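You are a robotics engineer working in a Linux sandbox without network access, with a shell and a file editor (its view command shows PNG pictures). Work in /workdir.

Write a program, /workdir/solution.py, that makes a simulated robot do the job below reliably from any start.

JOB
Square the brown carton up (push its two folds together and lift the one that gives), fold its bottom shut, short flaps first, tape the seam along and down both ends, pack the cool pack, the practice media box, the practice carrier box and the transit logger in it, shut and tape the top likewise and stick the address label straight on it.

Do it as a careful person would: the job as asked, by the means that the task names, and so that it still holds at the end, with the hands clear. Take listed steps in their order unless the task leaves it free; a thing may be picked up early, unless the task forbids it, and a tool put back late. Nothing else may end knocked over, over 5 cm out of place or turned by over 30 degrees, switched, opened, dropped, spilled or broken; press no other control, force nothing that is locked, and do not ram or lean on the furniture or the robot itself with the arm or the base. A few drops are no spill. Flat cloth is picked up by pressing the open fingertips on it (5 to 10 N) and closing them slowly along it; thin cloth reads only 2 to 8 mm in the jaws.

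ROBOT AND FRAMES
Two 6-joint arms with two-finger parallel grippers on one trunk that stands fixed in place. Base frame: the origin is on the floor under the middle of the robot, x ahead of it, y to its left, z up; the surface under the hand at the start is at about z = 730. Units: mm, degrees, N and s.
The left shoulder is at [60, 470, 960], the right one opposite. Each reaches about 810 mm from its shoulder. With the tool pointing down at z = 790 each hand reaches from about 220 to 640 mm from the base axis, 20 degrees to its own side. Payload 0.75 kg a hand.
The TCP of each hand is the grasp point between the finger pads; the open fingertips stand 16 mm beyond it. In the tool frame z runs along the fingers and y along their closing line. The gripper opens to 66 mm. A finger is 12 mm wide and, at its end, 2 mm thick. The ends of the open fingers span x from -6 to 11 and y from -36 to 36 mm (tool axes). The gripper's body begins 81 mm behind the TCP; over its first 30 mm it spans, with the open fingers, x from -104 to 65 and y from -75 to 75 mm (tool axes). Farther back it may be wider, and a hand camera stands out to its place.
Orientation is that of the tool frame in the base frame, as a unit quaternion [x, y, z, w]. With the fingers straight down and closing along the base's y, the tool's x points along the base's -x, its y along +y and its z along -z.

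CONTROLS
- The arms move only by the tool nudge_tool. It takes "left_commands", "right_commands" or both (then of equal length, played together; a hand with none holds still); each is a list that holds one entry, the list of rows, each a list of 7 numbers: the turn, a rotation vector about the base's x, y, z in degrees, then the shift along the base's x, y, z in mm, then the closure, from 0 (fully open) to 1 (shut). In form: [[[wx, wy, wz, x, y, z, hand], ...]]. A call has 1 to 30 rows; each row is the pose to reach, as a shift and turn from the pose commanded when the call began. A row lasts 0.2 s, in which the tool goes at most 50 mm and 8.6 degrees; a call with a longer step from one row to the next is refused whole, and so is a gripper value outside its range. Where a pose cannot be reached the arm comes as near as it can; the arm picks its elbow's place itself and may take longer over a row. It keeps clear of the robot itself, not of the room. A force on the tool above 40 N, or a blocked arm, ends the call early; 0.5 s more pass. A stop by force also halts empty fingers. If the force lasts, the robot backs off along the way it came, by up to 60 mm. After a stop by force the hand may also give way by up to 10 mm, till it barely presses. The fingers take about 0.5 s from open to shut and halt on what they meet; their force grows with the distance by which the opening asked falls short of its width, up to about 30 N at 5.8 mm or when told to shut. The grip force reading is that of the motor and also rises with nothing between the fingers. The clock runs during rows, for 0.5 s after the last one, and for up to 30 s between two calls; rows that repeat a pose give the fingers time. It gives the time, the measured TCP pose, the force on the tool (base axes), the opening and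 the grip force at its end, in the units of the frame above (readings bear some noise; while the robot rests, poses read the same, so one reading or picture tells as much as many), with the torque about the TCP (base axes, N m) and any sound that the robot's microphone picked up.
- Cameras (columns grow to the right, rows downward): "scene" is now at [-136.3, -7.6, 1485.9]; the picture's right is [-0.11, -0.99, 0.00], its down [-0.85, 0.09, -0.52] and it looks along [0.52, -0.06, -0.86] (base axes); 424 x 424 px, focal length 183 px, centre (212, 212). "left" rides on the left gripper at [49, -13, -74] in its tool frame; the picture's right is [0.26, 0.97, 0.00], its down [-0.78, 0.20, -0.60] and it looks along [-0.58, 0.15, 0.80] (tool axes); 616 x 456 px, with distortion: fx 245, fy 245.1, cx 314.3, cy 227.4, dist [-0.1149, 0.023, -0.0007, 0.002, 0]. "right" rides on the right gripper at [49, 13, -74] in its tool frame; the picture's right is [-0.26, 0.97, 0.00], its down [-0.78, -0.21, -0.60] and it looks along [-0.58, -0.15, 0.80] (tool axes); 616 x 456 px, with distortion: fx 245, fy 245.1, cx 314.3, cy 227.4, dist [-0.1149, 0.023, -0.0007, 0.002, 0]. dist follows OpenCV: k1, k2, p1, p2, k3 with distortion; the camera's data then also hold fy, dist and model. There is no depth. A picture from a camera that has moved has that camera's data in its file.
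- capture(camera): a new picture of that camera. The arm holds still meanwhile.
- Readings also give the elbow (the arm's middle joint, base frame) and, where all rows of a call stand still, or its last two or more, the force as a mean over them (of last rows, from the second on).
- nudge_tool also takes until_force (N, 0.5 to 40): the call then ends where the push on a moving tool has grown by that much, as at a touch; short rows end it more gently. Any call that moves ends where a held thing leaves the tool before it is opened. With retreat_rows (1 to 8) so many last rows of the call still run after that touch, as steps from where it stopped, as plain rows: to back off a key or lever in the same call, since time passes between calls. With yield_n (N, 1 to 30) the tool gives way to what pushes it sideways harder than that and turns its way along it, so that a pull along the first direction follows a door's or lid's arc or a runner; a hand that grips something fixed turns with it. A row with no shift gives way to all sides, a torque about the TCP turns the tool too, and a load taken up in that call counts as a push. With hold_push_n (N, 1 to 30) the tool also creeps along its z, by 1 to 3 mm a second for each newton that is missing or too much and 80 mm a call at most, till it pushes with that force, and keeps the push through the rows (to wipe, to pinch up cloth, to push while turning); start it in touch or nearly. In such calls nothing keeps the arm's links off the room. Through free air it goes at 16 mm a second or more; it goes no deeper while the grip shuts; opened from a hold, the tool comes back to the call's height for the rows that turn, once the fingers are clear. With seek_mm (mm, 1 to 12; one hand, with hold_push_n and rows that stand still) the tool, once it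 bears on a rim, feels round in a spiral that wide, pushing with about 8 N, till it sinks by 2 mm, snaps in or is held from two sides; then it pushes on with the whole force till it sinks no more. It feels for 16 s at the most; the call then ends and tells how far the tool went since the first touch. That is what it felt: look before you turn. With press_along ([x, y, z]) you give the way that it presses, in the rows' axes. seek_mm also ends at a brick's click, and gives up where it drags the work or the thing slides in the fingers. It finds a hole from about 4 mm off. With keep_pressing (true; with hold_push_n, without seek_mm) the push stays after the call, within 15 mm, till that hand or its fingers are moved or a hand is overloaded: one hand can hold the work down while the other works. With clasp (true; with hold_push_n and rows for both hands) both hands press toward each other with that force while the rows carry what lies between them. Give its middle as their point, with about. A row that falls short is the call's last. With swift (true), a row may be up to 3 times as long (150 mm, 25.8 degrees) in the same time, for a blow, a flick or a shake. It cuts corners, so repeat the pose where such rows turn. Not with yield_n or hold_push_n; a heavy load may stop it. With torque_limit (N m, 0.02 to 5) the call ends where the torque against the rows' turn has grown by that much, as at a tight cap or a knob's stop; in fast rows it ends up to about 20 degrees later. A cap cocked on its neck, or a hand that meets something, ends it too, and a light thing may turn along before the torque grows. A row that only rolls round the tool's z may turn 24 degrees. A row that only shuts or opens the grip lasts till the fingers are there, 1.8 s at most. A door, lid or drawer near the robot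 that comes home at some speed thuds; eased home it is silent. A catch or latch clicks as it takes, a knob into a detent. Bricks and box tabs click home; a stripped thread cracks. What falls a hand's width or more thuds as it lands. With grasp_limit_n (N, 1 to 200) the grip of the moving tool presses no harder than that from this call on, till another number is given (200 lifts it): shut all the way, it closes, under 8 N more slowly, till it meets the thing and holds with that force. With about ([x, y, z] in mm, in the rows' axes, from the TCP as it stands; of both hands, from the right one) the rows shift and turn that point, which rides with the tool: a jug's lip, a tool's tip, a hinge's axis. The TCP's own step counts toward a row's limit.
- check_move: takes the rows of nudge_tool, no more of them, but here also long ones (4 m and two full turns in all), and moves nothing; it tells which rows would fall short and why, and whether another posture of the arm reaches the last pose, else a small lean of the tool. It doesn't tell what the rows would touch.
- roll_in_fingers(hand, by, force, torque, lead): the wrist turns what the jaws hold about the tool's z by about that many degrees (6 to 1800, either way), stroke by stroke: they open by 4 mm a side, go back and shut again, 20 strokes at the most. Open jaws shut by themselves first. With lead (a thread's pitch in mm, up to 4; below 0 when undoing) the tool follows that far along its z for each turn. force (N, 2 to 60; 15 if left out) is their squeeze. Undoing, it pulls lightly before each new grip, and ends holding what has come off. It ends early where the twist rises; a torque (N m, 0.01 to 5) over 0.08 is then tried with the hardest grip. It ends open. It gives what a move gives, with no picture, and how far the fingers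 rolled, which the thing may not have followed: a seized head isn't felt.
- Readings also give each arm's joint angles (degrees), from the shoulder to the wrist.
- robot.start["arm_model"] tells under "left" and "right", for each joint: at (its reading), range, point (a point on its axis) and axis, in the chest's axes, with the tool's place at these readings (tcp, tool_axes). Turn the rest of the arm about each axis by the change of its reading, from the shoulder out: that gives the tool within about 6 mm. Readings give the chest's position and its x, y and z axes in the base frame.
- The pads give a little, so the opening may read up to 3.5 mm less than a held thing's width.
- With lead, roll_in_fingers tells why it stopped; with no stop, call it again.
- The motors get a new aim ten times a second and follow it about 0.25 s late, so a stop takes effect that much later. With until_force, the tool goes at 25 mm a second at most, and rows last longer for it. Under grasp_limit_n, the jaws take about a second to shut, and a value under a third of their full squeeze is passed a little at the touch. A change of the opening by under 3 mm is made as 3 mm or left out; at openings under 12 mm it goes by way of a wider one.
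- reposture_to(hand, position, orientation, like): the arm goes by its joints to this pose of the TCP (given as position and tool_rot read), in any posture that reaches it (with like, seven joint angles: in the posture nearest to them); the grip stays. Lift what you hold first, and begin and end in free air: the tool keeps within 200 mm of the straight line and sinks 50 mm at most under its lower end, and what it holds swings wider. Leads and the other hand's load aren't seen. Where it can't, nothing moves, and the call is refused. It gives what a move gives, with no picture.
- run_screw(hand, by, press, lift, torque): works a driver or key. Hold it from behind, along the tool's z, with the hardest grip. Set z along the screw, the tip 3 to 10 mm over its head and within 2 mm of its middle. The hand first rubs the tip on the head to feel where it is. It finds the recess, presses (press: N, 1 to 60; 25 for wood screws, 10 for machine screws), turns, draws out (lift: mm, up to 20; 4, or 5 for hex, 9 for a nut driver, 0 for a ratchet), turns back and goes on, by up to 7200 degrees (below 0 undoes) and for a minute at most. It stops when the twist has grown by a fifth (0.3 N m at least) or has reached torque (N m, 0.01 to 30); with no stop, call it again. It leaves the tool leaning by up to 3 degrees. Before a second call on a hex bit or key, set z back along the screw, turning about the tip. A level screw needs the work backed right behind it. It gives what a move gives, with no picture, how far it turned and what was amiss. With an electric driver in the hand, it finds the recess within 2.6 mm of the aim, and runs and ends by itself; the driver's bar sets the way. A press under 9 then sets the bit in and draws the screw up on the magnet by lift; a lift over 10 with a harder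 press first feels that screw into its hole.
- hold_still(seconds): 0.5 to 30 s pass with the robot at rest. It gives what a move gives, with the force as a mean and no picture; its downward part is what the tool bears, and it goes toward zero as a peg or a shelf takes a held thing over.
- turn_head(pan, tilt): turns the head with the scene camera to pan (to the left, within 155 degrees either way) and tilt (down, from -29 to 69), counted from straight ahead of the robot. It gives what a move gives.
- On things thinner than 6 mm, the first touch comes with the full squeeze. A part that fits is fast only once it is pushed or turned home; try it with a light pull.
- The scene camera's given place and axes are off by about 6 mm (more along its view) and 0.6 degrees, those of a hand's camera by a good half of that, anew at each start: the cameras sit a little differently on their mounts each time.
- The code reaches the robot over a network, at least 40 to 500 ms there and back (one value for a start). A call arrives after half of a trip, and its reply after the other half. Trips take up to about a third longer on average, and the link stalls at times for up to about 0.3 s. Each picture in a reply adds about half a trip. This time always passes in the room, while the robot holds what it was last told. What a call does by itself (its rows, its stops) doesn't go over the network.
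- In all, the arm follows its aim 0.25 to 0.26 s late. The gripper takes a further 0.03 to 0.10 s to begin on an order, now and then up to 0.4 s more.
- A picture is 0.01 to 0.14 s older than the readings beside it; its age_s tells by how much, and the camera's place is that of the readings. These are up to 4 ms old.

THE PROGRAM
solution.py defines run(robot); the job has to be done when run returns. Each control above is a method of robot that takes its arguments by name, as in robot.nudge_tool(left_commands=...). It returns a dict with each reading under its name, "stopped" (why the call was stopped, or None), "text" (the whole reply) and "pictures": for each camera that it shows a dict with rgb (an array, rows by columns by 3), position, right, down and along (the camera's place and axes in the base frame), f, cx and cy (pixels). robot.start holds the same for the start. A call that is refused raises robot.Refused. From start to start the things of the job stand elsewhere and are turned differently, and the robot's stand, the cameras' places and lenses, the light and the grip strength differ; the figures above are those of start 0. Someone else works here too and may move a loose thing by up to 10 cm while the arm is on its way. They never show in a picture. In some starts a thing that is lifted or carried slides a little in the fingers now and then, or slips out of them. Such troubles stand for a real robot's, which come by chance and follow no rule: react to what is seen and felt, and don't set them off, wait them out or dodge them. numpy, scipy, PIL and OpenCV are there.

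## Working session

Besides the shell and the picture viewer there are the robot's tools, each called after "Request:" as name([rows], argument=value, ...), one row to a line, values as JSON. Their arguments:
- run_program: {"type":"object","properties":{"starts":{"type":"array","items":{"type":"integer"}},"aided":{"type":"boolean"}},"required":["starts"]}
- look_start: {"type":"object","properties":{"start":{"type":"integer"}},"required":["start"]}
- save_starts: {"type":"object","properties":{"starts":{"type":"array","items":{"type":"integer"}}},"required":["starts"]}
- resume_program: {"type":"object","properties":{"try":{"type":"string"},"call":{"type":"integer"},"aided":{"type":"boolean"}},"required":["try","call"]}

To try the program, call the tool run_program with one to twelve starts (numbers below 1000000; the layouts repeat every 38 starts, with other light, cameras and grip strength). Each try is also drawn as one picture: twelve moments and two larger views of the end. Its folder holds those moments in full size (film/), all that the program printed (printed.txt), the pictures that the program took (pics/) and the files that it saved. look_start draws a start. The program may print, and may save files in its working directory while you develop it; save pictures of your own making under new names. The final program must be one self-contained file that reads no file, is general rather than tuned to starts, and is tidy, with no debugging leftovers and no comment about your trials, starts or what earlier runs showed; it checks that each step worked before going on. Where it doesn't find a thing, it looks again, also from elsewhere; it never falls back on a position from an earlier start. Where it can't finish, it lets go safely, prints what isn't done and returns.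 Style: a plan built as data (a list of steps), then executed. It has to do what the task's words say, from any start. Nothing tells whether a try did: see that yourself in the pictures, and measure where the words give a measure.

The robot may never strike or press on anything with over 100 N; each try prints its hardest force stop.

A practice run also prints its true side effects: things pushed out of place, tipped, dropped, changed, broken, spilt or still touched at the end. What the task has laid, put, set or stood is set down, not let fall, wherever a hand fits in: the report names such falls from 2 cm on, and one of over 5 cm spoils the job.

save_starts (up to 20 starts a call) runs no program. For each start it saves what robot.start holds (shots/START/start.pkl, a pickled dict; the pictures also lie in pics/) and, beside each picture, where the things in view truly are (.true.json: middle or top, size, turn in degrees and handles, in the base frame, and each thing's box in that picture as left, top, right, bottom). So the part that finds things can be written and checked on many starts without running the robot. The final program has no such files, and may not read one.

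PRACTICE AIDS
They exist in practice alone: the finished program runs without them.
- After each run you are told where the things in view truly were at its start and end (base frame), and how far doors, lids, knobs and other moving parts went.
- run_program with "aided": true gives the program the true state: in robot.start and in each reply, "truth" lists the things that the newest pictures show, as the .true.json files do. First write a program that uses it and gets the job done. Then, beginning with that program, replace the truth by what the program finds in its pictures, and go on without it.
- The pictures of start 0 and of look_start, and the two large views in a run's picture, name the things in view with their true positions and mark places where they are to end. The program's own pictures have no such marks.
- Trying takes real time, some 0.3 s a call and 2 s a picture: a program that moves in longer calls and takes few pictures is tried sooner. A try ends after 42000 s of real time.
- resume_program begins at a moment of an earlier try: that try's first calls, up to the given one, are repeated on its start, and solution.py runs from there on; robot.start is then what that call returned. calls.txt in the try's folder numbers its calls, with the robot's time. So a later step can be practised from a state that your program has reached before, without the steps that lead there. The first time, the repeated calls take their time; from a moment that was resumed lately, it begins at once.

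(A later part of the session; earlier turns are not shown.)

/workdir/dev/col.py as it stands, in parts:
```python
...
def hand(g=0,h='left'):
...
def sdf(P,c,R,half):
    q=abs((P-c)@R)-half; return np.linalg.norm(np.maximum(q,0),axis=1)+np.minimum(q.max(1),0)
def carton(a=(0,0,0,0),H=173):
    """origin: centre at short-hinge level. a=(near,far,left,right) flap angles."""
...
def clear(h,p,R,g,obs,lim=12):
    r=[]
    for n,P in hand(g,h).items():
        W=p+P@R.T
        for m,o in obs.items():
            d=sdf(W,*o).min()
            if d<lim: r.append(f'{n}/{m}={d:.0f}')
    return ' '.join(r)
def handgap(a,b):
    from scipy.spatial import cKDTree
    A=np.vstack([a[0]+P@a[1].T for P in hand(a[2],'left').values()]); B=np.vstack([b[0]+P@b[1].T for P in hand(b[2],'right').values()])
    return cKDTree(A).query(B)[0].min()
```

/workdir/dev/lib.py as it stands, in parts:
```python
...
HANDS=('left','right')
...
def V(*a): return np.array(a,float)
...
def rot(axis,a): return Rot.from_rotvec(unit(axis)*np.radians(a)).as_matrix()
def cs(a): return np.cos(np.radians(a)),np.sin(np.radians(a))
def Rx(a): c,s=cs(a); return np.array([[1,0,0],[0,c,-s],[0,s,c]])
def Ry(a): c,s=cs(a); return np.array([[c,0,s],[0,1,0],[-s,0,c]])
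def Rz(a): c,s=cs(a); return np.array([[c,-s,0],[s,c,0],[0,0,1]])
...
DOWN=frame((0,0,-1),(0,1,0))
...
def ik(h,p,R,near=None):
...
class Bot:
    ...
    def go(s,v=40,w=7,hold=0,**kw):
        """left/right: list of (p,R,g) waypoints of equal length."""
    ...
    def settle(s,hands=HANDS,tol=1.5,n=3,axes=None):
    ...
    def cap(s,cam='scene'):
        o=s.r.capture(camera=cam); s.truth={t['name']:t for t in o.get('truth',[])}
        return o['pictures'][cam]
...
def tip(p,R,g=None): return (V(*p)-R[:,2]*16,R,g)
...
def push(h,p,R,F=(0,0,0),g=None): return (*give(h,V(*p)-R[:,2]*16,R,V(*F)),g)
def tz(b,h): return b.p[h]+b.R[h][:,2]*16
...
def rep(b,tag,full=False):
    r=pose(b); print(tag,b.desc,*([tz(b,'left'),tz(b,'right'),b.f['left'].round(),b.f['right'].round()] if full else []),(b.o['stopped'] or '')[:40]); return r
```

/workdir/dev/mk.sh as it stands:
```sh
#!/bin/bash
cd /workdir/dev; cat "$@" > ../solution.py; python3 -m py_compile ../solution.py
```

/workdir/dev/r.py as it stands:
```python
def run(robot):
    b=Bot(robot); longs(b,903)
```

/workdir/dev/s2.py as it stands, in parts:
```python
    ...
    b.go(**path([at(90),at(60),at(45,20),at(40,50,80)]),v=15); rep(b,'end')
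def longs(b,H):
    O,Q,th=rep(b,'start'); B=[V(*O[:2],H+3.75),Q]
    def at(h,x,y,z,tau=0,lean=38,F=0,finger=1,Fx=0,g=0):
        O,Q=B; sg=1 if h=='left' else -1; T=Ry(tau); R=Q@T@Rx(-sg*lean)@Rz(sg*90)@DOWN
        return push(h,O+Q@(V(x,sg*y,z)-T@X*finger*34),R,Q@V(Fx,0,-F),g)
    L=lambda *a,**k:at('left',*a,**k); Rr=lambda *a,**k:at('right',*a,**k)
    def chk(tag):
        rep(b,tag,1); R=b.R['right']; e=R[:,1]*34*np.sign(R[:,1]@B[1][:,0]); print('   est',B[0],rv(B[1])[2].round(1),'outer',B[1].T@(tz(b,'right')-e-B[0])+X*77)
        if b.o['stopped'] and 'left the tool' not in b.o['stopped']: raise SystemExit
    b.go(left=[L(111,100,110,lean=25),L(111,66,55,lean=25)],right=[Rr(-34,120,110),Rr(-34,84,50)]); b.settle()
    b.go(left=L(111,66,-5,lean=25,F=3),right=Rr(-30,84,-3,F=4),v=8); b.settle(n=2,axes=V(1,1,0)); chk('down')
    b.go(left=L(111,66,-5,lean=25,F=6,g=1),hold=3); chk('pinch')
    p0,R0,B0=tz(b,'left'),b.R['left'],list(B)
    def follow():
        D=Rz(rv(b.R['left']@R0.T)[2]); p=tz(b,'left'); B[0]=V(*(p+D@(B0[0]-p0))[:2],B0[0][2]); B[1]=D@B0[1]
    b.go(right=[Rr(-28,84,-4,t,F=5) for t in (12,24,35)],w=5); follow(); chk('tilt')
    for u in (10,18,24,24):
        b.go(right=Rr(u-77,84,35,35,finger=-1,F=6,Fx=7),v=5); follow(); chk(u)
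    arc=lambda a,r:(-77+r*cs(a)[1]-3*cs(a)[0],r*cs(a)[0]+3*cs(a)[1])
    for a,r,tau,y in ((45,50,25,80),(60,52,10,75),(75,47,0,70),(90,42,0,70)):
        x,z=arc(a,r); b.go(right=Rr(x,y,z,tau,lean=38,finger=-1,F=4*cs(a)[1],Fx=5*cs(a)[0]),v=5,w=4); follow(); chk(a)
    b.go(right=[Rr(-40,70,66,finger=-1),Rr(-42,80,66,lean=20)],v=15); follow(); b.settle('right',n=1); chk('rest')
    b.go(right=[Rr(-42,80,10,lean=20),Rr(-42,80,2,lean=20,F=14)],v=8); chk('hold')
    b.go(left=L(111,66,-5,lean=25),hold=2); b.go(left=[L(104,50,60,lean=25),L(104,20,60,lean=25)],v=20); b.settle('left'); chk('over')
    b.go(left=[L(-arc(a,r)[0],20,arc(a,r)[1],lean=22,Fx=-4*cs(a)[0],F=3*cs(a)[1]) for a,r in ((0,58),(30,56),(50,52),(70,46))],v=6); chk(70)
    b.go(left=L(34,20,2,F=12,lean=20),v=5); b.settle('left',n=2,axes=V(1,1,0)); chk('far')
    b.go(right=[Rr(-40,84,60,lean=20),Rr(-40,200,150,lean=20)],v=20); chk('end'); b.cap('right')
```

```bash
cd /workdir && head -14 runs/046*/printed.txt | cut -c1-220
```

```text
start O=[388.8 -34.2 856.3] yaw=7.2 u=[  0.1   0.  -57.3] roll=0 th=89.0 lb=51 rb=49 
down O=[385.  -34.5 856.2] yaw=8.8 u=[  0.    0.  -57.3] roll=-0 th=89.6 lb=93 rb=101 [451.3  40.4 902.1] [ 335.4 -130.3  902.1] [-6.  3.  4.] [-4. -1.  6.] 
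   est [388.8 -34.2 906.8] 7.2 outer [-22.1 -88.4  -4.1]
pinch O=[385.8 -36.  856.3] yaw=8.1 u=[  0.    0.  -57.3] roll=-0 th=92.5 lb=97 rb=100 [453.9  43.6 900.2] [ 335.7 -130.7  902. ] [-1. -1.  8.] [-3. -1.  4.] 
   est [388.8 -34.2 906.8] 7.2 outer [-21.8 -88.7  -4.1]
tilt O=[386.5 -36.  856.2] yaw=8.4 u=[  0.    0.  -57.3] roll=0 th=92.4 fb=13 lb=97 rb=106 [454.7  43.7 900. ] [ 342.9 -129.5  918.4] [ 1. -3.  9.] [-6. -2.  6.] 
   est [389.6 -34.1 906.8] 7.2 outer [ -9.2 -88.8  31.1]
10 O=[400.  -32.2 856.2] yaw=12.9 u=[  0.1   0.1 -57.3] roll=0 th=90.2 fb=13 lb=91 rb=105 bt=5 [462.2  49.5 899.7] [ 364.1 -126.   918.8] [ 3. -1.  7.] [-11.  -3.   7.] 
   est [400.4 -30.9 906.8] 9.7 outer [ -2.5 -86.2  31.7]
18 O=[413.4 -29.8 856. ] yaw=18.4 u=[ -0.1  -0.  -57.3] roll=0 th=87.9 fb=13 lb=86 rb=105 bt=7 [468.   54.7 899.5] [ 387.4 -124.1  918.9] [ 5. -2.  7.] [-12.  -4.   9.] 
   est [407.7 -26.9 906.8] 10.7 outer [ 11.2 -90.7  31.7]
24 O=[424.  -26.5 855.8] yaw=21.6 u=[ -0.4  -0.2 -57.3] roll=-0 th=87.8 bb=-2 fb=13 lb=86 rb=104 bt=11 [473.9  60.5 898.5] [ 403.7 -121.4  918.9] [ 4. -1.  5.] [-13.  -6.   8.] 
   est [414.7 -21.9 906.8] 11.5 outer [ 18.7 -94.6  31.7]
24 O=[430.2 -24.8 855.6] yaw=23.5 u=[ -0.6  -0.3 -57.3] roll=-0 th=87.8 bb=-3 fb=13 lb=86 rb=104 bt=13 [477.1  64.  898.1] [ 414.1 -119.1  918.6] [6. 0. 6.] [-15.  -8.   9.] 
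```

```bash
cd /workdir
cat > tmp/c1.py <<'E'
exec(open('/workdir/dev/col.py').read())
def rr(psi,tau=15,lean=38,x=-25,y=-84,z=-4,flip=1):
    R0=Ry(tau)@Rx(lean)@Rz(-90*flip)@DOWN; R=rot(R0[:,2],psi)@R0; e=rot(R0[:,2],psi)@Ry(tau)@X*34
    return tip(V(x,y,z+3.75)-e,R,0),V(x,y,z)-2*e
for flip in (1,-1):
  for psi,a in ((0,0),(30,8),(50,28),(70,46),(80,52)):
    p,o=rr(psi,flip=flip); print(psi,o+X*77,clear('right',*p,carton((a,0,100,100))),ik('right',p[0]+V(389,-34,903),p[1]))
  for z,x,a in ((62,77,0),(55,48,28),(45,34,43),(33,34,52)):
    R=Rx(-20)@Rz(90)@DOWN; l=tip(V(x-34,40,z+3.75),R,0); print('  L',clear('left',*l,carton((max(a,48),a,90,90))),handgap(l,rr(75,flip=flip)[0]).round(),ik('left',l[0]+V(389,-34,903),R))
  l=tip(V(25,84,0),Rx(-18)@Rz(90)@DOWN,0); print(clear('left',*l,carton((48,0,100,100))),handgap(l,rr(75,flip=flip)[0]))
E
python3 tmp/c1.py
```

```text
0 [-13.7 -84.   13.6] f+/rightW=7 f+/right=-2 f-/near=-2 [ 34.8  14.  108.4  48.8  55.7 102. ]
30 [  0.5 -57.2  31.5] f+/rightW=7 f+/right=-2 f-/near=-2 [ 35.8  15.4 104.4  47.6  56.8 135.1]
50 [ 18.1 -43.   38.3] f+/rightW=8 f+/right=-2 f-/near=-2 [ 35.9  16.9 101.3  46.9  57.9 156.5]
70 [ 39.7 -33.6  40. ] f+/rightW=11 f+/near=9 f+/right=-0 f-/near=-2 [ 35.6  18.7  98.2  46.3  58.9 177.3]
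80 [ 51.3 -31.2  38.9] f+/rightW=12 f+/near=2 f+/right=-2 f-/near=-1 [  35.2   19.7   96.9   46.1   59.4 -172.6]
  L f-/far=-1 68.0 [ 46.4  40.4  45.5  13.9  79.7 135.6]
  L f+/near=1 f-/far=-2 62.0 [ 48.7  34.6  57.   13.6  73.5 136.5]
  L f+/near=0 f-/far=-2 60.0 [ 49.9  32.5  62.6  13.6  69.9 136.9]
  L f+/near=-2 f-/far=-2 60.0 [ 49.9  32.8  64.3  13.8  67.9 136.3]
f+/near=-2 f+/left=-2 f-/farW=12 f-/far=-1 f-/left=-2 96.50682180779867
0 [-13.7 -84.   13.6] f+/near=-2 f-/rightW=4 f-/right=-2 [ 34.8  14.  108.4  48.8  55.7 -78. ]
30 [  0.5 -57.2  31.5] f+/near=-2 f-/rightW=4 f-/right=-1 [ 35.8  15.4 104.4  47.6  56.8 -44.9]
50 [ 18.1 -43.   38.3] f+/near=-2 f-/rightW=7 f-/right=-2 [ 35.9  16.9 101.3  46.9  57.9 -23.5]
70 [ 39.7 -33.6  40. ] f+/near=-2 f-/rightW=11 f-/near=8 f-/right=-0 d405/far=6 [35.6 18.7 98.2 46.3 58.9 -2.7]
80 [ 51.3 -31.2  38.9] f+/near=-2 f-/near=2 f-/right=-1 d405/far=6 [35.2 19.7 96.9 46.1 59.4  7.4]
  L f-/far=-1 70.0 [ 46.4  40.4  45.5  13.9  79.7 135.6]
  L f+/near=1 f-/far=-2 63.0 [ 48.7  34.6  57.   13.6  73.5 136.5]
  L f+/near=0 f-/far=-2 61.0 [ 49.9  32.5  62.6  13.6  69.9 136.9]
  L f+/near=-2 f-/far=-2 60.0 [ 49.9  32.8  64.3  13.8  67.9 136.3]
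f+/near=-2 f+/left=-2 f-/farW=12 f-/far=-1 f-/left=-2 97.39805890165368
```

```bash
cd /workdir && python3 - <<'E'
s=open('dev/s2.py').read()
i=s.index("def longs(")
s=s[:i]+'''def longs(b,H):
    O,Q,th=rep(b,'start'); O=V(*O[:2],H+3.75)
    def L(x,y,z,lean=22,F=0,Fx=0): return push('left',O+Q@V(x-34,y,z),Q@Rx(-lean)@Rz(90)@DOWN,Q@V(Fx,0,-F),0)
    def Rr(psi,x=-26,y=-84,z=-4,F=0,tau=8):
        R0=Q@Ry(tau)@Rx(40)@Rz(90)@DOWN; T=rot(R0[:,2],psi)
        return push('right',O+Q@V(x,y,z)-T@Q@Ry(tau)@X*34,T@R0,(0,0,-F),0)
    def chk(tag):
        rep(b,tag,1)
        if b.o['stopped'] and 'left the tool' not in b.o['stopped']: raise SystemExit
    b.go(left=[L(108,120,110),L(108,76,55)],right=[Rr(0,-38,-120,110),Rr(0,-38,-84,50)]); b.settle()
    b.go(left=L(108,76,-6,F=4),right=Rr(0,-30,F=4),v=8); b.settle(n=2,axes=V(1,1,0)); chk('down')
    for psi in (30,50,65,76):
        b.go(right=Rr(psi,F=7),w=4); chk(psi)
    b.go(left=[L(104,76,62),L(100,35,62)],v=15); b.settle('left'); chk('over')
    arc=lambda a,r:(77-r*cs(a)[1]+3*cs(a)[0],35,r*cs(a)[0]+3*cs(a)[1])
    b.go(left=[L(*arc(a,62),Fx=-5) for a in (0,15,30,45)],v=6); b.settle('left',n=1); chk(45)
    b.go(left=L(34,35,30,F=6),v=4); chk(52)
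    p,R=b.cp['right'],b.cR['right']
    b.go(right=[(p+Q@V(0,-6,10),R),(p+Q@V(0,-110,120),R)],v=12); chk('out')
    b.go(left=L(34,35,2,F=14),v=5); b.settle('left',n=2,axes=V(1,1,0)); chk('flat'); b.cap('right'); b.cap('left')
'''
open('dev/s2.py','w').write(s)
E
dev/mk.sh lib.py s1.py s2.py s3.py r.py
```

```text
(no output)
```

Request:
resume_program(try="039_start3", call=67, aided=true)

```text
start 3: the program ran to its end; ended at 151 s after 23 calls; force stops 0; side effects: course carton back bottom is still touched; course carton right bottom is still touched; course carton front bottom is still touched; picture: runs/047_start3/film.png
truly, at the start (base frame, mm): brown carton middle [420.0, -15.0, 732.0], turned -90.0 degrees; cool pack middle [367.0, 174.0, 742.0], turned 162.0 degrees; brown carton inside top [375.0, -15.0, 808.0], turned -90.0 degrees; practice media box middle [363.0, 392.0, 749.0], turned -106.0 degrees; practice carrier box middle [549.0, 256.0, 743.0], turned -108.0 degrees; transit logger middle [432.0, 276.0, 739.0], turned 107.0 degrees; address label middle [375.0, -535.0, 806.0], turned -90.0 degrees; brown carton back bottom flap middle [331.0, -165.0, 741.0], turned to 0.0 degrees (shut 90.0, open 0.0); brown carton back wall middle [420.0, -165.0, 741.0], turned to 178.0 degrees (shut 90.0, open 0.0); brown carton front bottom flap middle [331.0, -15.0, 732.0], turned to 0.0 degrees (shut 90.0, open 0.0); brown carton left bottom flap middle [335.0, 20.0, 738.0], turned to 0.0 degrees (shut 90.0, open 0.0); brown carton left wall middle [420.0, 20.0, 738.0], turned to 2.0 degrees (shut 90.0, open 0.0); brown carton back top flap middle [509.0, -165.0, 741.0], turned to 0.0 degrees (shut 90.0, open 0.0);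 brown carton front top flap middle [509.0, -15.0, 732.0], turned to 0.0 degrees (shut 90.0, open 0.0); brown carton left top flap middle [505.0, 20.0, 738.0], turned to 0.0 degrees (shut 90.0, open 0.0); blue tape gun middle [444.0, -391.0, 759.0], turned 10.0 degrees
truly, at the end (base frame, mm): brown carton middle [310.0, -36.0, 856.0], turned -78.0 degrees; cool pack middle [367.0, 191.0, 742.0], turned 166.0 degrees; brown carton inside top [385.0, -20.0, 901.0], turned -78.0 degrees; practice media box middle [363.0, 392.0, 749.0], turned -106.0 degrees; practice carrier box middle [549.0, 256.0, 743.0], turned -108.0 degrees; transit logger middle [432.0, 276.0, 739.0], turned 107.0 degrees; address label middle [375.0, -535.0, 806.0], turned -90.0 degrees; brown carton back bottom flap middle [450.0, -6.0, 944.0], turned to 16.1 degrees (shut 90.0, open 0.0); brown carton right bottom flap middle [400.0, -94.0, 889.0], turned to 111.2 degrees (shut 90.0, open 0.0); brown carton front bottom flap middle [329.0, -32.0, 940.0], turned to 30.7 degrees (shut 90.0, open 0.0); brown carton left bottom flap middle [370.0, 53.0, 907.0], turned to 84.0 degrees (shut 90.0, open 0.0); brown carton right wall middle [408.0, -129.0, 856.0], turned to 90.3 degrees (shut 90.0, open 0.0); brown carton back wall middle [460.0, -3.0, 856.0], turned to 89.7 degrees (shut 90.0, open 0.0); brown carton left wall middle [362.0, 90.0, 856.0], turned to 90.3 degrees (shut 90.0, open 0.0); brown carton right top flap middle [408.0, -129.0, 772.0], turned to -0.0 degrees (shut 90.0, open 0.0); brown carton front top flap middle [311.0, -36.0, 768.0], turned to 1.1 degrees (shut 90.0, open 0.0)
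truly, parts that move: brown carton back bottom flap turns from 90 (shut) to 0 (open) degrees: 0 at the start, -0.1 to 17.3 on the way, 16.1 at the end; brown carton back wall turns from 90 (shut) to 0 (open) degrees: 178 at the start, 88 to 178 on the way, 89.7 at the end; brown carton front bottom flap turns from 90 (shut) to 0 (open) degrees: 0 at the start, 0 to 38.4 on the way, 30.7 at the end; brown carton left bottom flap turns from 90 (shut) to 0 (open) degrees: 0 at the start, 0 to 108.4 on the way, 84 at the end; brown carton left wall turns from 90 (shut) to 0 (open) degrees: 2 at the start, 2 to 92 on the way, 90.3 at the end; brown carton back top flap turns from 90 (shut) to 0 (open) degrees: 0 at the start, -1.5 to 1.9 on the way, 1.9 at the end; brown carton front top flap turns from 90 (shut) to 0 (open) degrees: 0 at the start, -1.4 to 3.2 on the way, 1.1 at the end; brown carton left top flap turns from 90 (shut) to 0 (open) degrees: 0 at the start, 0 to 0 on the way, 0 at the end
start O=[388.8 -34.2 856.3] yaw=7.2 u=[  0.1   0.  -57.3] roll=0 th=89.0 lb=51 rb=49 
down O=[385.  -33.  856.2] yaw=7.7 u=[ -0.    0.  -57.3] roll=0 th=89.7 lb=107 rb=108 [449.1  52.3 895.2] [ 331.9 -127.1  908.5] [-3.  1.  6.] [-4. -0.  6.] 
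30 O=[385.  -33.  856.2] yaw=7.7 u=[ -0.   -0.  -57.3] roll=0 th=89.7 fb=6 lb=107 rb=118 [448.9  52.3 895.2] [ 340.  -114.9  914. ] [-3.  2.  6.] [-2.  0.  6.] 
50 O=[385.  -32.9 856.2] yaw=7.8 u=[  0.    0.1 -57.3] roll=0 th=89.6 fb=20 lb=107 rb=118 [448.7  52.4 895.2] [ 346.3 -108.5  917.1] [-3.  2.  7.] [-5. -3.  7.] 
65 O=[387.5 -30.  856.2] yaw=7.9 u=[  0.    0.1 -57.3] roll=0 th=87.5 fb=27 lb=108 rb=117 [450.2  53.8 894.9] [ 348.2 -102.6  918.2] [-3.  3.  5.] [-7. -3.  8.] 
76 O=[389.8 -27.9 856.2] yaw=7.8 u=[  0.1   0.1 -57.3] roll=0 th=87.3 fb=38 lb=108 rb=118 bt=1 [452.3  56.  894.9] [351.3 -99.5 917.4] [-1.  1.  4.] [-10.  -5.   8.] 
over O=[402.7 -27.2 856.2] yaw=2.5 u=[ -0.   -0.1 -57.3] roll=-0 th=92.0 fb=32 lb=81 rb=113 [449.2   8.4 969.1] [354.3 -98.9 919. ] [-8.  8. -2.] [-5. -2.  8.] 
STOP stopped in row 2 (left hand): the arm was blocked (hand on something outside); the command
45 O=[385.  -19.6 856.2] yaw=11.9 u=[ -0.1  -0.1 -57.3] roll=-0 th=90.3 bb=16 fb=30 lb=84 rb=111 [410.2  15.2 954.7] [345.3 -95.6 919.6] [ 3. -2.  0.] [-1. -1.  3.] stopped in row 2 (left hand): the arm wa
```

```bash
cd /workdir
cat > tmp/c1.py <<'E'
exec(open('/workdir/dev/col.py').read())
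def rr(psi,tau=18,lean=40,x=26,y=-84,z=-7):
    R0=Ry(-tau)@Rx(lean)@Rz(-90)@DOWN; R=rot(R0[:,2],-psi)@R0; e=rot(R0[:,2],-psi)@Ry(-tau)@X*34
    return tip(V(x,y,z+3.75)+e,R,0),V(x,y,z)+2*e
def flapangle(p):
    P=np.vstack([p[0]+v@p[1].T for k,v in hand(0,'right').items() if k=='f+'])
    for a in range(85,-5,-1):
        if sdf(P,*carton((0,a,100,100))['far']).min()<0.3:
            pass
    a=-3
    while sdf(P,*carton((0,a,100,100))['far']).min()<0.3 or any(sdf(P,*carton((0,a+k,100,100))['far']).min()<0.3 for k in range(0,60,3)): a+=1
    return a
for tau,lean,x in ((18,40,26),(18,32,26),(25,36,22),(10,36,22)):
  print(tau,lean,x)
  for psi in (0,30,60,75,90,100):
    p,o=rr(psi,tau,lean,x); a=flapangle(p); print(' ',psi,V(77-o[0],o[1],o[2]),a,clear('right',*p,carton((0,a,105,105))),ik('right',p[0]+V(389,-34,903),p[1]))
E
python3 tmp/c1.py
```

```text
18 40 26
  0 [-13.7 -84.   14. ] 7 f+/far=1 f-/rightW=3 f-/right=-2 [ 32.4  17.2 105.4  52.4  31.7  76.2]
  30 [  1.7 -58.   32. ] 22 f+/far=0 f-/rightW=3 f-/right=-2 [ 34.6  16.4 104.6  49.6  31.2  50.8]
  60 [ 30.4 -38.9  39.5] 49 f+/far=1 f-/rightW=7 f-/right=-2 [ 36.9  15.1 105.9  48.4  29.8  23.6]
  75 [ 47.3 -33.7  38.6] 61 f+/far=1 f-/rightW=9 f-/far=1 f-/right=-2 [ 38.   14.3 107.1  48.6  28.8   9. ]
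  90 [ 64.5 -31.9  34.6] 67 f+/far=0 f-/rightW=5 f-/far=-2 f-/right=-2 cam/near=6 [ 38.9  13.5 108.8  49.3  27.6  -6.3]
  100 [ 75.5 -32.7  30.3] -3 f-/rightW=3 f-/right=-2 cam/near=-1 [ 39.3  13.  110.   50.2  26.9 -17. ]
18 32 26
  0 [-13.7 -84.   14. ] 7 f+/far=1 f-/rightW=7 f-/right=-2 [ 35.7  17.  101.9  31.5  32.1  97.9]
  30 [  0.6 -55.2  28.3] 23 f+/far=1 f-/rightW=6 f-/right=-2 [ 37.9  16.9 100.6  28.7  32.4  72.4]
  60 [ 28.3 -34.1  33.2] 53 f+/far=0 f-/rightW=10 f-/far=6 f-/right=-2 [ 40.3  16.  101.5  26.7  31.4  46. ]
  75 [ 45.  -28.3  31.5] 66 f+/far=1 f-/far=-1 f-/right=-2 [ 41.4  15.3 102.7  26.2  30.5  32.2]
  90 [ 62.1 -26.3  27.3] 75 f+/far=1 f-/rightW=9 f-/far=-2 f-/right=-2 cam/near=6 [ 42.3  14.6 104.3  26.   29.4  17.9]
  100 [ 73.2 -27.2  23.1] -3 f-/rightW=7 f-/right=-2 cam/near=-2 [ 42.8  14.  105.5  26.1  28.6   8.1]
25 36 22
  0 [ -6.6 -84.   21.7] 16 f+/far=1 f-/rightW=4 f-/right=-2 [ 36.2  14.  109.2  45.1  22.7  81. ]
  30 [ 10.1 -56.5  36. ] 30 f+/far=0 f-/rightW=4 f-/right=-2 [ 38.6  13.6 108.3  40.5  22.3  57.4]
  60 [ 38.8 -36.4  38.7] 56 f+/far=1 f-/rightW=9 f-/far=9 f-/right=-1 cam/near=12 [ 41.1  12.7 109.3  37.8  20.8  31.7]
  75 [ 55.4 -30.9  35.4] 67 f+/far=1 f-/rightW=8 f-/far=-1 f-/right=-2 cam/near=0 [ 42.3  12.2 110.4  37.4  19.8  17.8]
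  90 [ 71.9 -29.   29.2] -3 f-/rightW=4 f-/right=-2 cam/near=-2 [ 43.2  11.6 111.9  37.7  18.5   3. ]
  100 [ 82.3 -29.8  23.7] -3 f+/near=10 f-/rightW=3 f-/right=-2 rail/near=10 cam/near=-2 [ 43.7  11.3 113.1  38.5  17.6  -7.5]
10 36 22
  0 [-12.  -84.    4.8] 3 f+/farW=10 f+/far=1 f-/rightW=6 f-/right=-2 [32.5 19.6 99.3 40.8 40.1 92.2]
  30 [  0.5 -56.5  22.9] 20 f+/far=0 f-/rightW=5 f-/right=-2 [34.5 19.2 97.9 38.8 40.3 66.1]
  60 [ 27.5 -36.4  33. ] 52 f+/far=1 f-/rightW=8 f-/far=9 f-/right=-2 [36.7 18.  98.9 37.7 39.3 38.8]
  75 [ 44.4 -30.9  34.1] 62 f+/far=1 f-/rightW=10 f-/far=-1 f-/right=-1 [ 37.7  17.1 100.1  37.5  38.5  24.6]
  90 [ 61.9 -29.   32.4] 69 f+/far=1 f-/rightW=9 f-/far=-2 f-/right=-2 [ 38.5  16.1 101.8  37.7  37.5   9.8]
  100 [ 73.5 -29.8  29.7] -3 f-/rightW=7 f-/right=-2 cam/near=7 [ 39.   15.4 103.1  38.   36.7  -0.3]
```

```bash
cd /workdir && python3 - <<'E'
s=open('dev/s2.py').read()
i=s.index("def longs(")
s=s[:i]+'''def longs(b,H):
    O,Q,th=rep(b,'start'); O=V(*O[:2],H+3.75)
    def L(x,y,z,lean=22,F=0,Fx=0): return push('left',O+Q@V(x+34,y,z),Q@Rx(-lean)@Rz(90)@DOWN,Q@V(Fx,0,-F),0)
    def Rr(psi,x=24,y=-84,z=-3,F=0,tau=14,Fx=0):
        R0=Q@Ry(-tau)@Rx(35)@Rz(-90)@DOWN; T=rot(R0[:,2],-psi)
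        return push('right',O+Q@V(x,y,z)+T@Q@Ry(-tau)@X*34,T@R0,Q@V(Fx,0,-F),0)
    def chk(tag):
        O,Q,th=rep(b,tag); O[2]=H+3.75; print('    ',*[Q.T@(tz(b,h)+b.R[h][:,1]*s*34-O) for h in HANDS for s in (1,-1)],b.f['left'],b.f['right'])
        if b.o['stopped'] and 'left the tool' not in b.o['stopped']: raise SystemExit
    b.go(left=[L(-108,120,110),L(-108,76,55)],right=[Rr(0,38,-120,110,tau=0),Rr(0,30,-84,50,tau=0)]); b.settle()
    b.go(left=L(-108,76,22),right=Rr(0,z=16,tau=0),v=8); b.settle(n=2,axes=V(1,1,0))
    b.go(left=L(-108,76,-6,F=4),right=Rr(0,F=4,tau=0),v=8); chk('down')
    for psi in (30,55,70,85):
        b.go(right=Rr(psi,F=5,Fx=-psi/20),w=4); chk(psi)
    b.go(left=[L(-104,76,62),L(-100,35,62)],v=15); b.settle('left'); chk('over')
    arc=lambda a,r:(-77+r*cs(a)[1]-3*cs(a)[0],35,r*cs(a)[0]+3*cs(a)[1])
    b.go(left=[L(*arc(a,62),Fx=5) for a in (0,15,30,45)],v=6); b.settle('left',n=1); chk(45)
    b.go(left=L(-34,35,22,F=6),v=4); chk(52)
    p,R=b.cp['right'],b.cR['right']
    b.go(right=[(p+Q@V(0,-6,10),R),(p+Q@V(0,-110,120),R)],v=12); chk('out')
    b.go(left=L(-34,35,2,F=14),v=5); b.settle('left',n=2,axes=V(1,1,0)); chk('flat'); b.cap('right'); b.cap('left')
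'''
open('dev/s2.py','w').write(s)
E
dev/mk.sh lib.py s1.py s2.py s3.py r.py
```

```text
(no output)
```

Request:
resume_program(try="039_start3", call=67, aided=true)

```text
start 3: the program ran to its end; ended at 161 s after 35 calls; force stops 0; side effects: none; picture: runs/048_start3/film.png
truly, at the start (base frame, mm): brown carton middle [420.0, -15.0, 732.0], turned -90.0 degrees; cool pack middle [367.0, 174.0, 742.0], turned 162.0 degrees; brown carton inside top [375.0, -15.0, 808.0], turned -90.0 degrees; practice media box middle [363.0, 392.0, 749.0], turned -106.0 degrees; practice carrier box middle [549.0, 256.0, 743.0], turned -108.0 degrees; transit logger middle [432.0, 276.0, 739.0], turned 107.0 degrees; address label middle [375.0, -535.0, 806.0], turned -90.0 degrees; brown carton back bottom flap middle [331.0, -165.0, 741.0], turned to 0.0 degrees (shut 90.0, open 0.0); brown carton back wall middle [420.0, -165.0, 741.0], turned to 178.0 degrees (shut 90.0, open 0.0); brown carton front bottom flap middle [331.0, -15.0, 732.0], turned to 0.0 degrees (shut 90.0, open 0.0); brown carton left bottom flap middle [335.0, 20.0, 738.0], turned to 0.0 degrees (shut 90.0, open 0.0); brown carton left wall middle [420.0, 20.0, 738.0], turned to 2.0 degrees (shut 90.0, open 0.0); brown carton back top flap middle [509.0, -165.0, 741.0], turned to 0.0 degrees (shut 90.0, open 0.0); brown carton front top flap middle [509.0, -15.0, 732.0], turned to 0.0 degrees (shut 90.0, open 0.0); brown carton left top flap middle [505.0, 20.0, 738.0], turned to 0.0 degrees (shut 90.0, open 0.0); blue tape gun middle [444.0, -391.0, 759.0], turned 10.0 degrees
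truly, at the end (base frame, mm): brown carton middle [302.0, -158.0, 856.0], turned -60.0 degrees; cool pack middle [367.0, 191.0, 742.0], turned 166.0 degrees; brown carton inside top [368.0, -119.0, 901.0], turned -60.0 degrees; practice media box middle [363.0, 392.0, 749.0], turned -106.0 degrees; practice carrier box middle [549.0, 256.0, 743.0], turned -108.0 degrees; transit logger middle [432.0, 276.0, 739.0], turned 107.0 degrees; address label middle [375.0, -535.0, 806.0], turned -90.0 degrees; brown carton left wall middle [312.0, -22.0, 856.0], turned to 89.9 degrees (shut 90.0, open 0.0); brown carton left bottom flap middle [331.0, -55.0, 911.0], turned to 78.1 degrees (shut 90.0, open 0.0); brown carton right bottom flap middle [406.0, -183.0, 911.0], turned to 78.3 degrees (shut 90.0, open 0.0); brown carton back wall middle [435.0, -80.0, 856.0], turned to 90.1 degrees (shut 90.0, open 0.0); brown carton back bottom flap middle [427.0, -84.0, 944.0], turned to 12.9 degrees (shut 90.0, open 0.0); brown carton left top flap middle [312.0, -22.0, 772.0], turned to 0.0 degrees (shut 90.0, open 0.0); brown carton front bottom flap middle [310.0, -153.0, 944.0], turned to 13.5 degrees (shut 90.0, open 0.0); brown carton back top flap middle [435.0, -80.0, 768.0], turned to -0.3 degrees (shut 90.0, open 0.0); brown carton right wall middle [425.0, -215.0, 856.0], turned to 89.9 degrees (shut 90.0, open 0.0)
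truly, parts that move: brown carton back bottom flap turns from 90 (shut) to 0 (open) degrees: 0 at the start, 0 to 27.4 on the way, 12.9 at the end; brown carton back wall turns from 90 (shut) to 0 (open) degrees: 178 at the start, 88.1 to 178 on the way, 90.1 at the end; brown carton front bottom flap turns from 90 (shut) to 0 (open) degrees: 0 at the start, 0 to 15.4 on the way, 13.5 at the end; brown carton left bottom flap turns from 90 (shut) to 0 (open) degrees: 0 at the start, 0 to 102.8 on the way, 78.1 at the end; brown carton left wall turns from 90 (shut) to 0 (open) degrees: 2 at the start, 2 to 91.9 on the way, 89.9 at the end; brown carton back top flap turns from 90 (shut) to 0 (open) degrees: 0 at the start, -0.7 to 4.7 on the way, -0.3 at the end; brown carton front top flap turns from 90 (shut) to 0 (open) degrees: 0 at the start, 0 to 11.2 on the way, 11.2 at the end; brown carton left top flap turns from 90 (shut) to 0 (open) degrees: 0 at the start, 0 to 0 on the way, 0 at the end
start O=[388.8 -34.2 856.3] yaw=7.2 u=[  0.1   0.  -57.3] roll=0 th=89.0 lb=51 rb=49 
down O=[387.8 -34.2 856.3] yaw=7.2 u=[  0.1   0.  -57.3] roll=0 th=89.0 lb=97 rb=94 
     [-108.1   75.3   -6.9] [-40.1  74.6  -6.6] [ 91.  -81.6  -4.4] [ 23.  -80.9  -2.9] [ 1.1 -3.7  8.2] [-1.8  0.7  5.4]
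30 O=[382.5 -35.5 856.2] yaw=6.0 u=[  0.    0.  -57.3] roll=0 th=89.4 bb=11 lb=101 rb=116 
     [-107.5   74.    -8.7] [-39.5  74.6  -8.8] [ 83.9 -56.5  13.3] [ 27.9 -82.4 -15.4] [ 0.2 -1.2  6.8] [8.3 5.  4.1]
55 O=[368.3 -35.5 856.1] yaw=4.4 u=[  0.7   0.  -57.3] roll=-0 th=91.9 bb=14 lb=101 rb=117 ft=10 
     [-99.2  69.2  -9.4] [-31.3  71.2  -9.7] [ 82.3 -43.   24.3] [ 46.4 -86.8 -13.3] [-2.5 -0.4  6.1] [10.3  4.2  5.1]
70 O=[351.2 -36.5 855.9] yaw=8.7 u=[  0.4   0.  -57.3] roll=-0 th=89.7 bb=19 lb=102 rb=119 ft=11 
     [-78.   74.5 -10. ] [-10.   71.5 -10.4] [ 80.5 -42.   26.2] [ 57.  -91.7 -13.8] [-3.6 -0.1  5.4] [8.9 5.3 5.1]
85 O=[343.9 -39.  855.9] yaw=7.5 u=[  0.4   0.1 -57.3] roll=0 th=90.0 bb=26 lb=102 rb=121 ft=11 
     [-77.7  73.3 -10.5] [ -9.7  70.9 -11. ] [ 76.7 -39.1  26.1] [ 68.5 -93.6 -13.8] [-5.1 -0.9  5.1] [12.1  6.7  5.3]
over O=[345.8 -48.3 862.7] yaw=9.9 u=[ -3.1   0.9 -57.2] roll=1 th=89.1 bb=27 fb=15 lb=82 rb=120 bt=3 
     [-59.   41.5  62.5] [ 8.9 37.8 62.4] [ 80.7 -41.9  27.7] [ 71.9 -96.4 -12. ] [-13.   -1.8   1.8] [14.5  1.5  4. ]
45 O=[337.6 -43.2 856.2] yaw=11.3 u=[  0.1  -0.  -57.3] roll=-0 th=89.1 bb=24 fb=13 lb=81 rb=119 
     [46.4 38.2 49.4] [114.4  37.1  50.8] [ 78.4 -41.1  27.3] [ 69.8 -95.7 -12.3] [-6.8 -4.6  5. ] [10.3  3.3  4.1]
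52 O=[335.  -42.8 856.2] yaw=12.0 u=[  0.   -0.1 -57.3] roll=-0 th=89.1 bb=24 fb=13 lb=81 rb=119 
     [50.3 46.6  9.3] [118.3  44.4   9.5] [ 78.2 -41.2  27.5] [ 69.9 -95.8 -12.2] [-3.4 -2.6  4.8] [7.7 1.  4.9]
out O=[ 368.5 -118.7  856.2] yaw=30.4 u=[  0.    0.1 -57.3] roll=0 th=89.9 bb=12 fb=13 lb=78 rb=78 
     [ 93.4 112.3   6.6] [158.   91.1   7.1] [ 14.5 -59.6 130.5] [  -4.6 -113.    93. ] [0.  0.7 3.5] [ 0.7 -0.4 -4.3]
flat O=[ 368.5 -118.7  856.2] yaw=30.4 u=[  0.    0.1 -57.3] roll=0 th=89.9 bb=12 fb=13 lb=78 rb=78 
     [ 45.  123.1 -35.3] [107.5  96.3 -37.8] [ 14.  -59.7 130.7] [  -5.1 -113.1   93.3] [-4.3  4.8 -0.6] [ 1.6  1.6 -4.7]
```

```bash
cd /workdir
python3 - <<'E'
s=open('dev/s2.py').read()
i=s.index("def longs(")
s=s[:i]+'''def longs(b,H):
    O,Q,th=rep(b,'start'); O=V(*O[:2],H+3.75)
    def L(x,y,z,lean=22,F=0,Fx=0): return push('left',O+Q@V(x+34,y,z),Q@Rx(-lean)@Rz(90)@DOWN,Q@V(Fx,0,-F),0)
    def Rr(psi,x=25,y=-86,z=-8,F=0,tau=22,Fx=0):
        R0=Q@Ry(-tau)@Rx(52)@Rz(-90)@DOWN; T=rot(R0[:,2],-psi)
        return push('right',O+Q@V(x,y,z)+T@Q@Ry(-tau)@X*34,T@R0,Q@V(Fx,0,-F),0)
    def chk(tag):
        O,Q,th=rep(b,tag); O[2]=H+3.75; print('    ',*[(Q.T@(tz(b,h)+b.R[h][:,1]*s*34-O)).round().astype(int) for h in HANDS for s in (1,-1)],b.f['left'].round(),b.f['right'].round())
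        if b.o['stopped'] and 'left the tool' not in b.o['stopped']: raise SystemExit
    b.go(left=[L(-108,120,110,55),L(-108,84,55,55)],right=[Rr(0,38,-120,110,tau=0),Rr(0,30,-84,50,tau=0)]); b.settle()
    b.go(left=L(-108,84,22,55),right=Rr(0,z=16,tau=0),v=8); b.settle(n=2,axes=V(1,1,0))
    b.go(left=L(-108,84,-10,55,F=15),right=Rr(0,F=13,tau=0),v=8); chk('down')
    for psi in (20,40,60,75):
        b.go(right=Rr(psi,F=13,Fx=-psi/25),w=4); chk(psi)
    b.go(left=[L(-104,80,62,40),L(-100,25,62)],v=15); b.settle('left'); chk('over')
    arc=lambda a,r:(-77+r*cs(a)[1]-3*cs(a)[0],25,r*cs(a)[0]+3*cs(a)[1])
    b.go(left=[L(*arc(a,62),Fx=5) for a in (0,15,30,45)],v=6); b.settle('left',n=1); chk(45)
    b.go(left=L(-34,25,28,F=5),v=4); chk(52)
    p,R,g=Rr(75,z=5)
    b.go(right=[(p,R),(p+Q@V(0,-110,100),R)],v=12); chk('out')
    b.go(left=L(-34,25,2,F=14),v=5); b.settle('left',n=2,axes=V(1,1,0)); chk('flat'); b.cap('right'); b.cap('left')
'''
open('dev/s2.py','w').write(s)
E
dev/mk.sh lib.py s1.py s2.py s3.py r.py
```

```text
(no output)
```

Request:
resume_program(try="039_start3", call=67, aided=true)

```text
start 3: the program ran to its end; ended at 160 s after 32 calls; force stops 0; side effects: course carton is still touched; course carton left bottom is still touched; course carton front bottom is still touched; picture: runs/049_start3/film.png
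truly, at the start (base frame, mm): brown carton middle [420.0, -15.0, 732.0], turned -90.0 degrees; cool pack middle [367.0, 174.0, 742.0], turned 162.0 degrees; brown carton inside top [375.0, -15.0, 808.0], turned -90.0 degrees; practice media box middle [363.0, 392.0, 749.0], turned -106.0 degrees; practice carrier box middle [549.0, 256.0, 743.0], turned -108.0 degrees; transit logger middle [432.0, 276.0, 739.0], turned 107.0 degrees; address label middle [375.0, -535.0, 806.0], turned -90.0 degrees; brown carton back bottom flap middle [331.0, -165.0, 741.0], turned to 0.0 degrees (shut 90.0, open 0.0); brown carton back wall middle [420.0, -165.0, 741.0], turned to 178.0 degrees (shut 90.0, open 0.0); brown carton front bottom flap middle [331.0, -15.0, 732.0], turned to 0.0 degrees (shut 90.0, open 0.0); brown carton left bottom flap middle [335.0, 20.0, 738.0], turned to 0.0 degrees (shut 90.0, open 0.0); brown carton left wall middle [420.0, 20.0, 738.0], turned to 2.0 degrees (shut 90.0, open 0.0); brown carton back top flap middle [509.0, -165.0, 741.0], turned to 0.0 degrees (shut 90.0, open 0.0); brown carton front top flap middle [509.0, -15.0, 732.0], turned to 0.0 degrees (shut 90.0, open 0.0); brown carton left top flap middle [505.0, 20.0, 738.0], turned to 0.0 degrees (shut 90.0, open 0.0); blue tape gun middle [444.0, -391.0, 759.0], turned 10.0 degrees
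truly, at the end (base frame, mm): brown carton middle [349.0, -31.0, 856.0], turned -101.0 degrees; cool pack middle [367.0, 191.0, 742.0], turned 166.0 degrees; brown carton inside top [424.0, -46.0, 901.0], turned -101.0 degrees; practice media box middle [363.0, 392.0, 749.0], turned -106.0 degrees; practice carrier box middle [549.0, 256.0, 743.0], turned -108.0 degrees; transit logger middle [432.0, 276.0, 739.0], turned 107.0 degrees; address label middle [375.0, -535.0, 806.0], turned -90.0 degrees; brown carton left bottom flap middle [438.0, 26.0, 899.0], turned to 96.6 degrees (shut 90.0, open 0.0); brown carton front bottom flap middle [356.0, -32.0, 944.0], turned to 12.1 degrees (shut 90.0, open 0.0); brown carton left wall middle [446.0, 63.0, 856.0], turned to 89.4 degrees (shut 90.0, open 0.0); brown carton back bottom flap middle [494.0, -61.0, 945.0], turned to 8.4 degrees (shut 90.0, open 0.0); brown carton right bottom flap middle [409.0, -120.0, 913.0], turned to 74.6 degrees (shut 90.0, open 0.0); brown carton back wall middle [499.0, -62.0, 856.0], turned to 90.6 degrees (shut 90.0, open 0.0); brown carton front top flap middle [354.0, -32.0, 767.0], turned to 7.1 degrees (shut 90.0, open 0.0); brown carton left top flap middle [446.0, 63.0, 771.0], turned to 0.0 degrees (shut 90.0, open 0.0); brown carton right wall middle [402.0, -156.0, 856.0], turned to 89.4 degrees (shut 90.0, open 0.0)
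truly, parts that move: brown carton back bottom flap turns from 90 (shut) to 0 (open) degrees: 0 at the start, 0 to 52 on the way, 8.4 at the end; brown carton back wall turns from 90 (shut) to 0 (open) degrees: 178 at the start, 87.5 to 178 on the way, 90.6 at the end; brown carton front bottom flap turns from 90 (shut) to 0 (open) degrees: 0 at the start, 0 to 23.7 on the way, 12.1 at the end; brown carton left bottom flap turns from 90 (shut) to 0 (open) degrees: 0 at the start, 0 to 109.3 on the way, 96.6 at the end; brown carton left wall turns from 90 (shut) to 0 (open) degrees: 2 at the start, 2 to 92.5 on the way, 89.4 at the end; brown carton back top flap turns from 90 (shut) to 0 (open) degrees: 0 at the start, -0.3 to 2.3 on the way, 2.3 at the end; brown carton front top flap turns from 90 (shut) to 0 (open) degrees: 0 at the start, -5 to 7.1 on the way, 7.1 at the end; brown carton left top flap turns from 90 (shut) to 0 (open) degrees: 0 at the start, 0 to 0 on the way, 0 at the end
start O=[388.8 -34.2 856.3] yaw=7.2 u=[  0.1   0.  -57.3] roll=0 th=89.0 lb=51 rb=49 
down O=[390.8 -34.2 856.3] yaw=7.2 u=[  0.1   0.  -57.3] roll=0 th=89.0 lb=108 rb=110 
     [-108   89  -11] [-40  87  -8] [ 87 -87 -15] [ 19 -85 -11] [-4.  7. 26.] [ 1. -0. 20.]
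20 O=[392.  -33.8 856.3] yaw=7.2 u=[ -0.   -0.  -57.3] roll=-0 th=89.0 bb=14 lb=109 rb=97 
     [-108   89  -12] [-40  88  -9] [ 77 -77  29] [ 18 -84  -4] [-3.  4. 27.] [ 2. -1. 26.]
40 O=[393.3 -33.8 856.3] yaw=7.3 u=[ -0.   -0.  -57.3] roll=-0 th=88.9 bb=33 lb=109 rb=96 
     [-107   89  -12] [-40  88  -8] [ 59 -61  43] [ 15 -82  -4] [-0.  2. 25.] [-2. -2. 26.]
60 O=[394.1 -33.6 856.3] yaw=7.4 u=[  0.   -0.  -57.3] roll=-0 th=88.8 bb=52 lb=109 rb=99 
     [-108   90  -12] [-40  88  -8] [ 31 -47  48] [ 12 -81  -7] [-1.  2. 24.] [-2. -2. 26.]
75 O=[394.5 -33.5 856.2] yaw=7.5 u=[ -0.    0.  -57.3] roll=0 th=88.7 bb=24 lb=109 rb=102 
     [-108   90  -12] [-40  88  -8] [ 10 -40  46] [  9 -80 -10] [-2.  3. 24.] [ 1. -1. 25.]
over O=[392.4 -32.5 856.2] yaw=8.4 u=[  0.1  -0.  -57.3] roll=-0 th=87.7 bb=23 lb=78 rb=101 bt=2 
     [-102   26   61] [-34  25  61] [  9 -40  46] [  9 -80  -9] [-4.  7. -1.] [ 1.  1. 24.]
45 O=[410.4 -34.  856.2] yaw=1.3 u=[ -0.1  -0.1 -57.3] roll=-0 th=92.5 fb=23 lb=77 rb=101 ft=-4 
     [-53  19  54] [15 28 54] [ -2 -39  46] [  6 -78  -9] [-12.   5.   9.] [ 5.  3. 21.]
52 O=[413.6 -35.  856.1] yaw=0.5 u=[ -0.1  -0.  -57.3] roll=-0 th=92.5 fb=23 lb=77 rb=101 ft=-5 
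     [-65  18  26] [ 3 26 25] [ -3 -39  46] [  5 -79  -9] [-3. -2. 14.] [ 4.  4. 21.]
out O=[433.9 -48.5 856.2] yaw=-11.5 u=[  0.    0.1 -57.3] roll=0 th=89.9 bb=10 fb=10 lb=74 rb=74 
     [-76  30  12] [-12  54  12] [  21 -134  151] [  36 -172   96] [ 1. -0.  4.] [ 0.  0. -5.]
flat O=[424.  -46.5 856. ] yaw=-11.3 u=[  0.1  -0.  -57.3] roll=-0 th=89.4 bb=8 fb=12 lb=96 rb=74 ft=7 
     [-79  34  -6] [-15  57  -8] [  30 -134  151] [  45 -172   96] [ 2.  3. 24.] [ 2.  2. -4.]
```

```bash
cd /workdir && sed -i 's/for psi in (20,40,60,75):/for psi in (20,40,57):/; s/Rr(75,z=5)/Rr(57,z=5)/; s/L(-108,84,-10,55,F=15)/L(-108,84,-8,55,F=12)/' dev/s2.py && dev/mk.sh lib.py s1.py s2.py s3.py r.py
```

```text
(no output)
```

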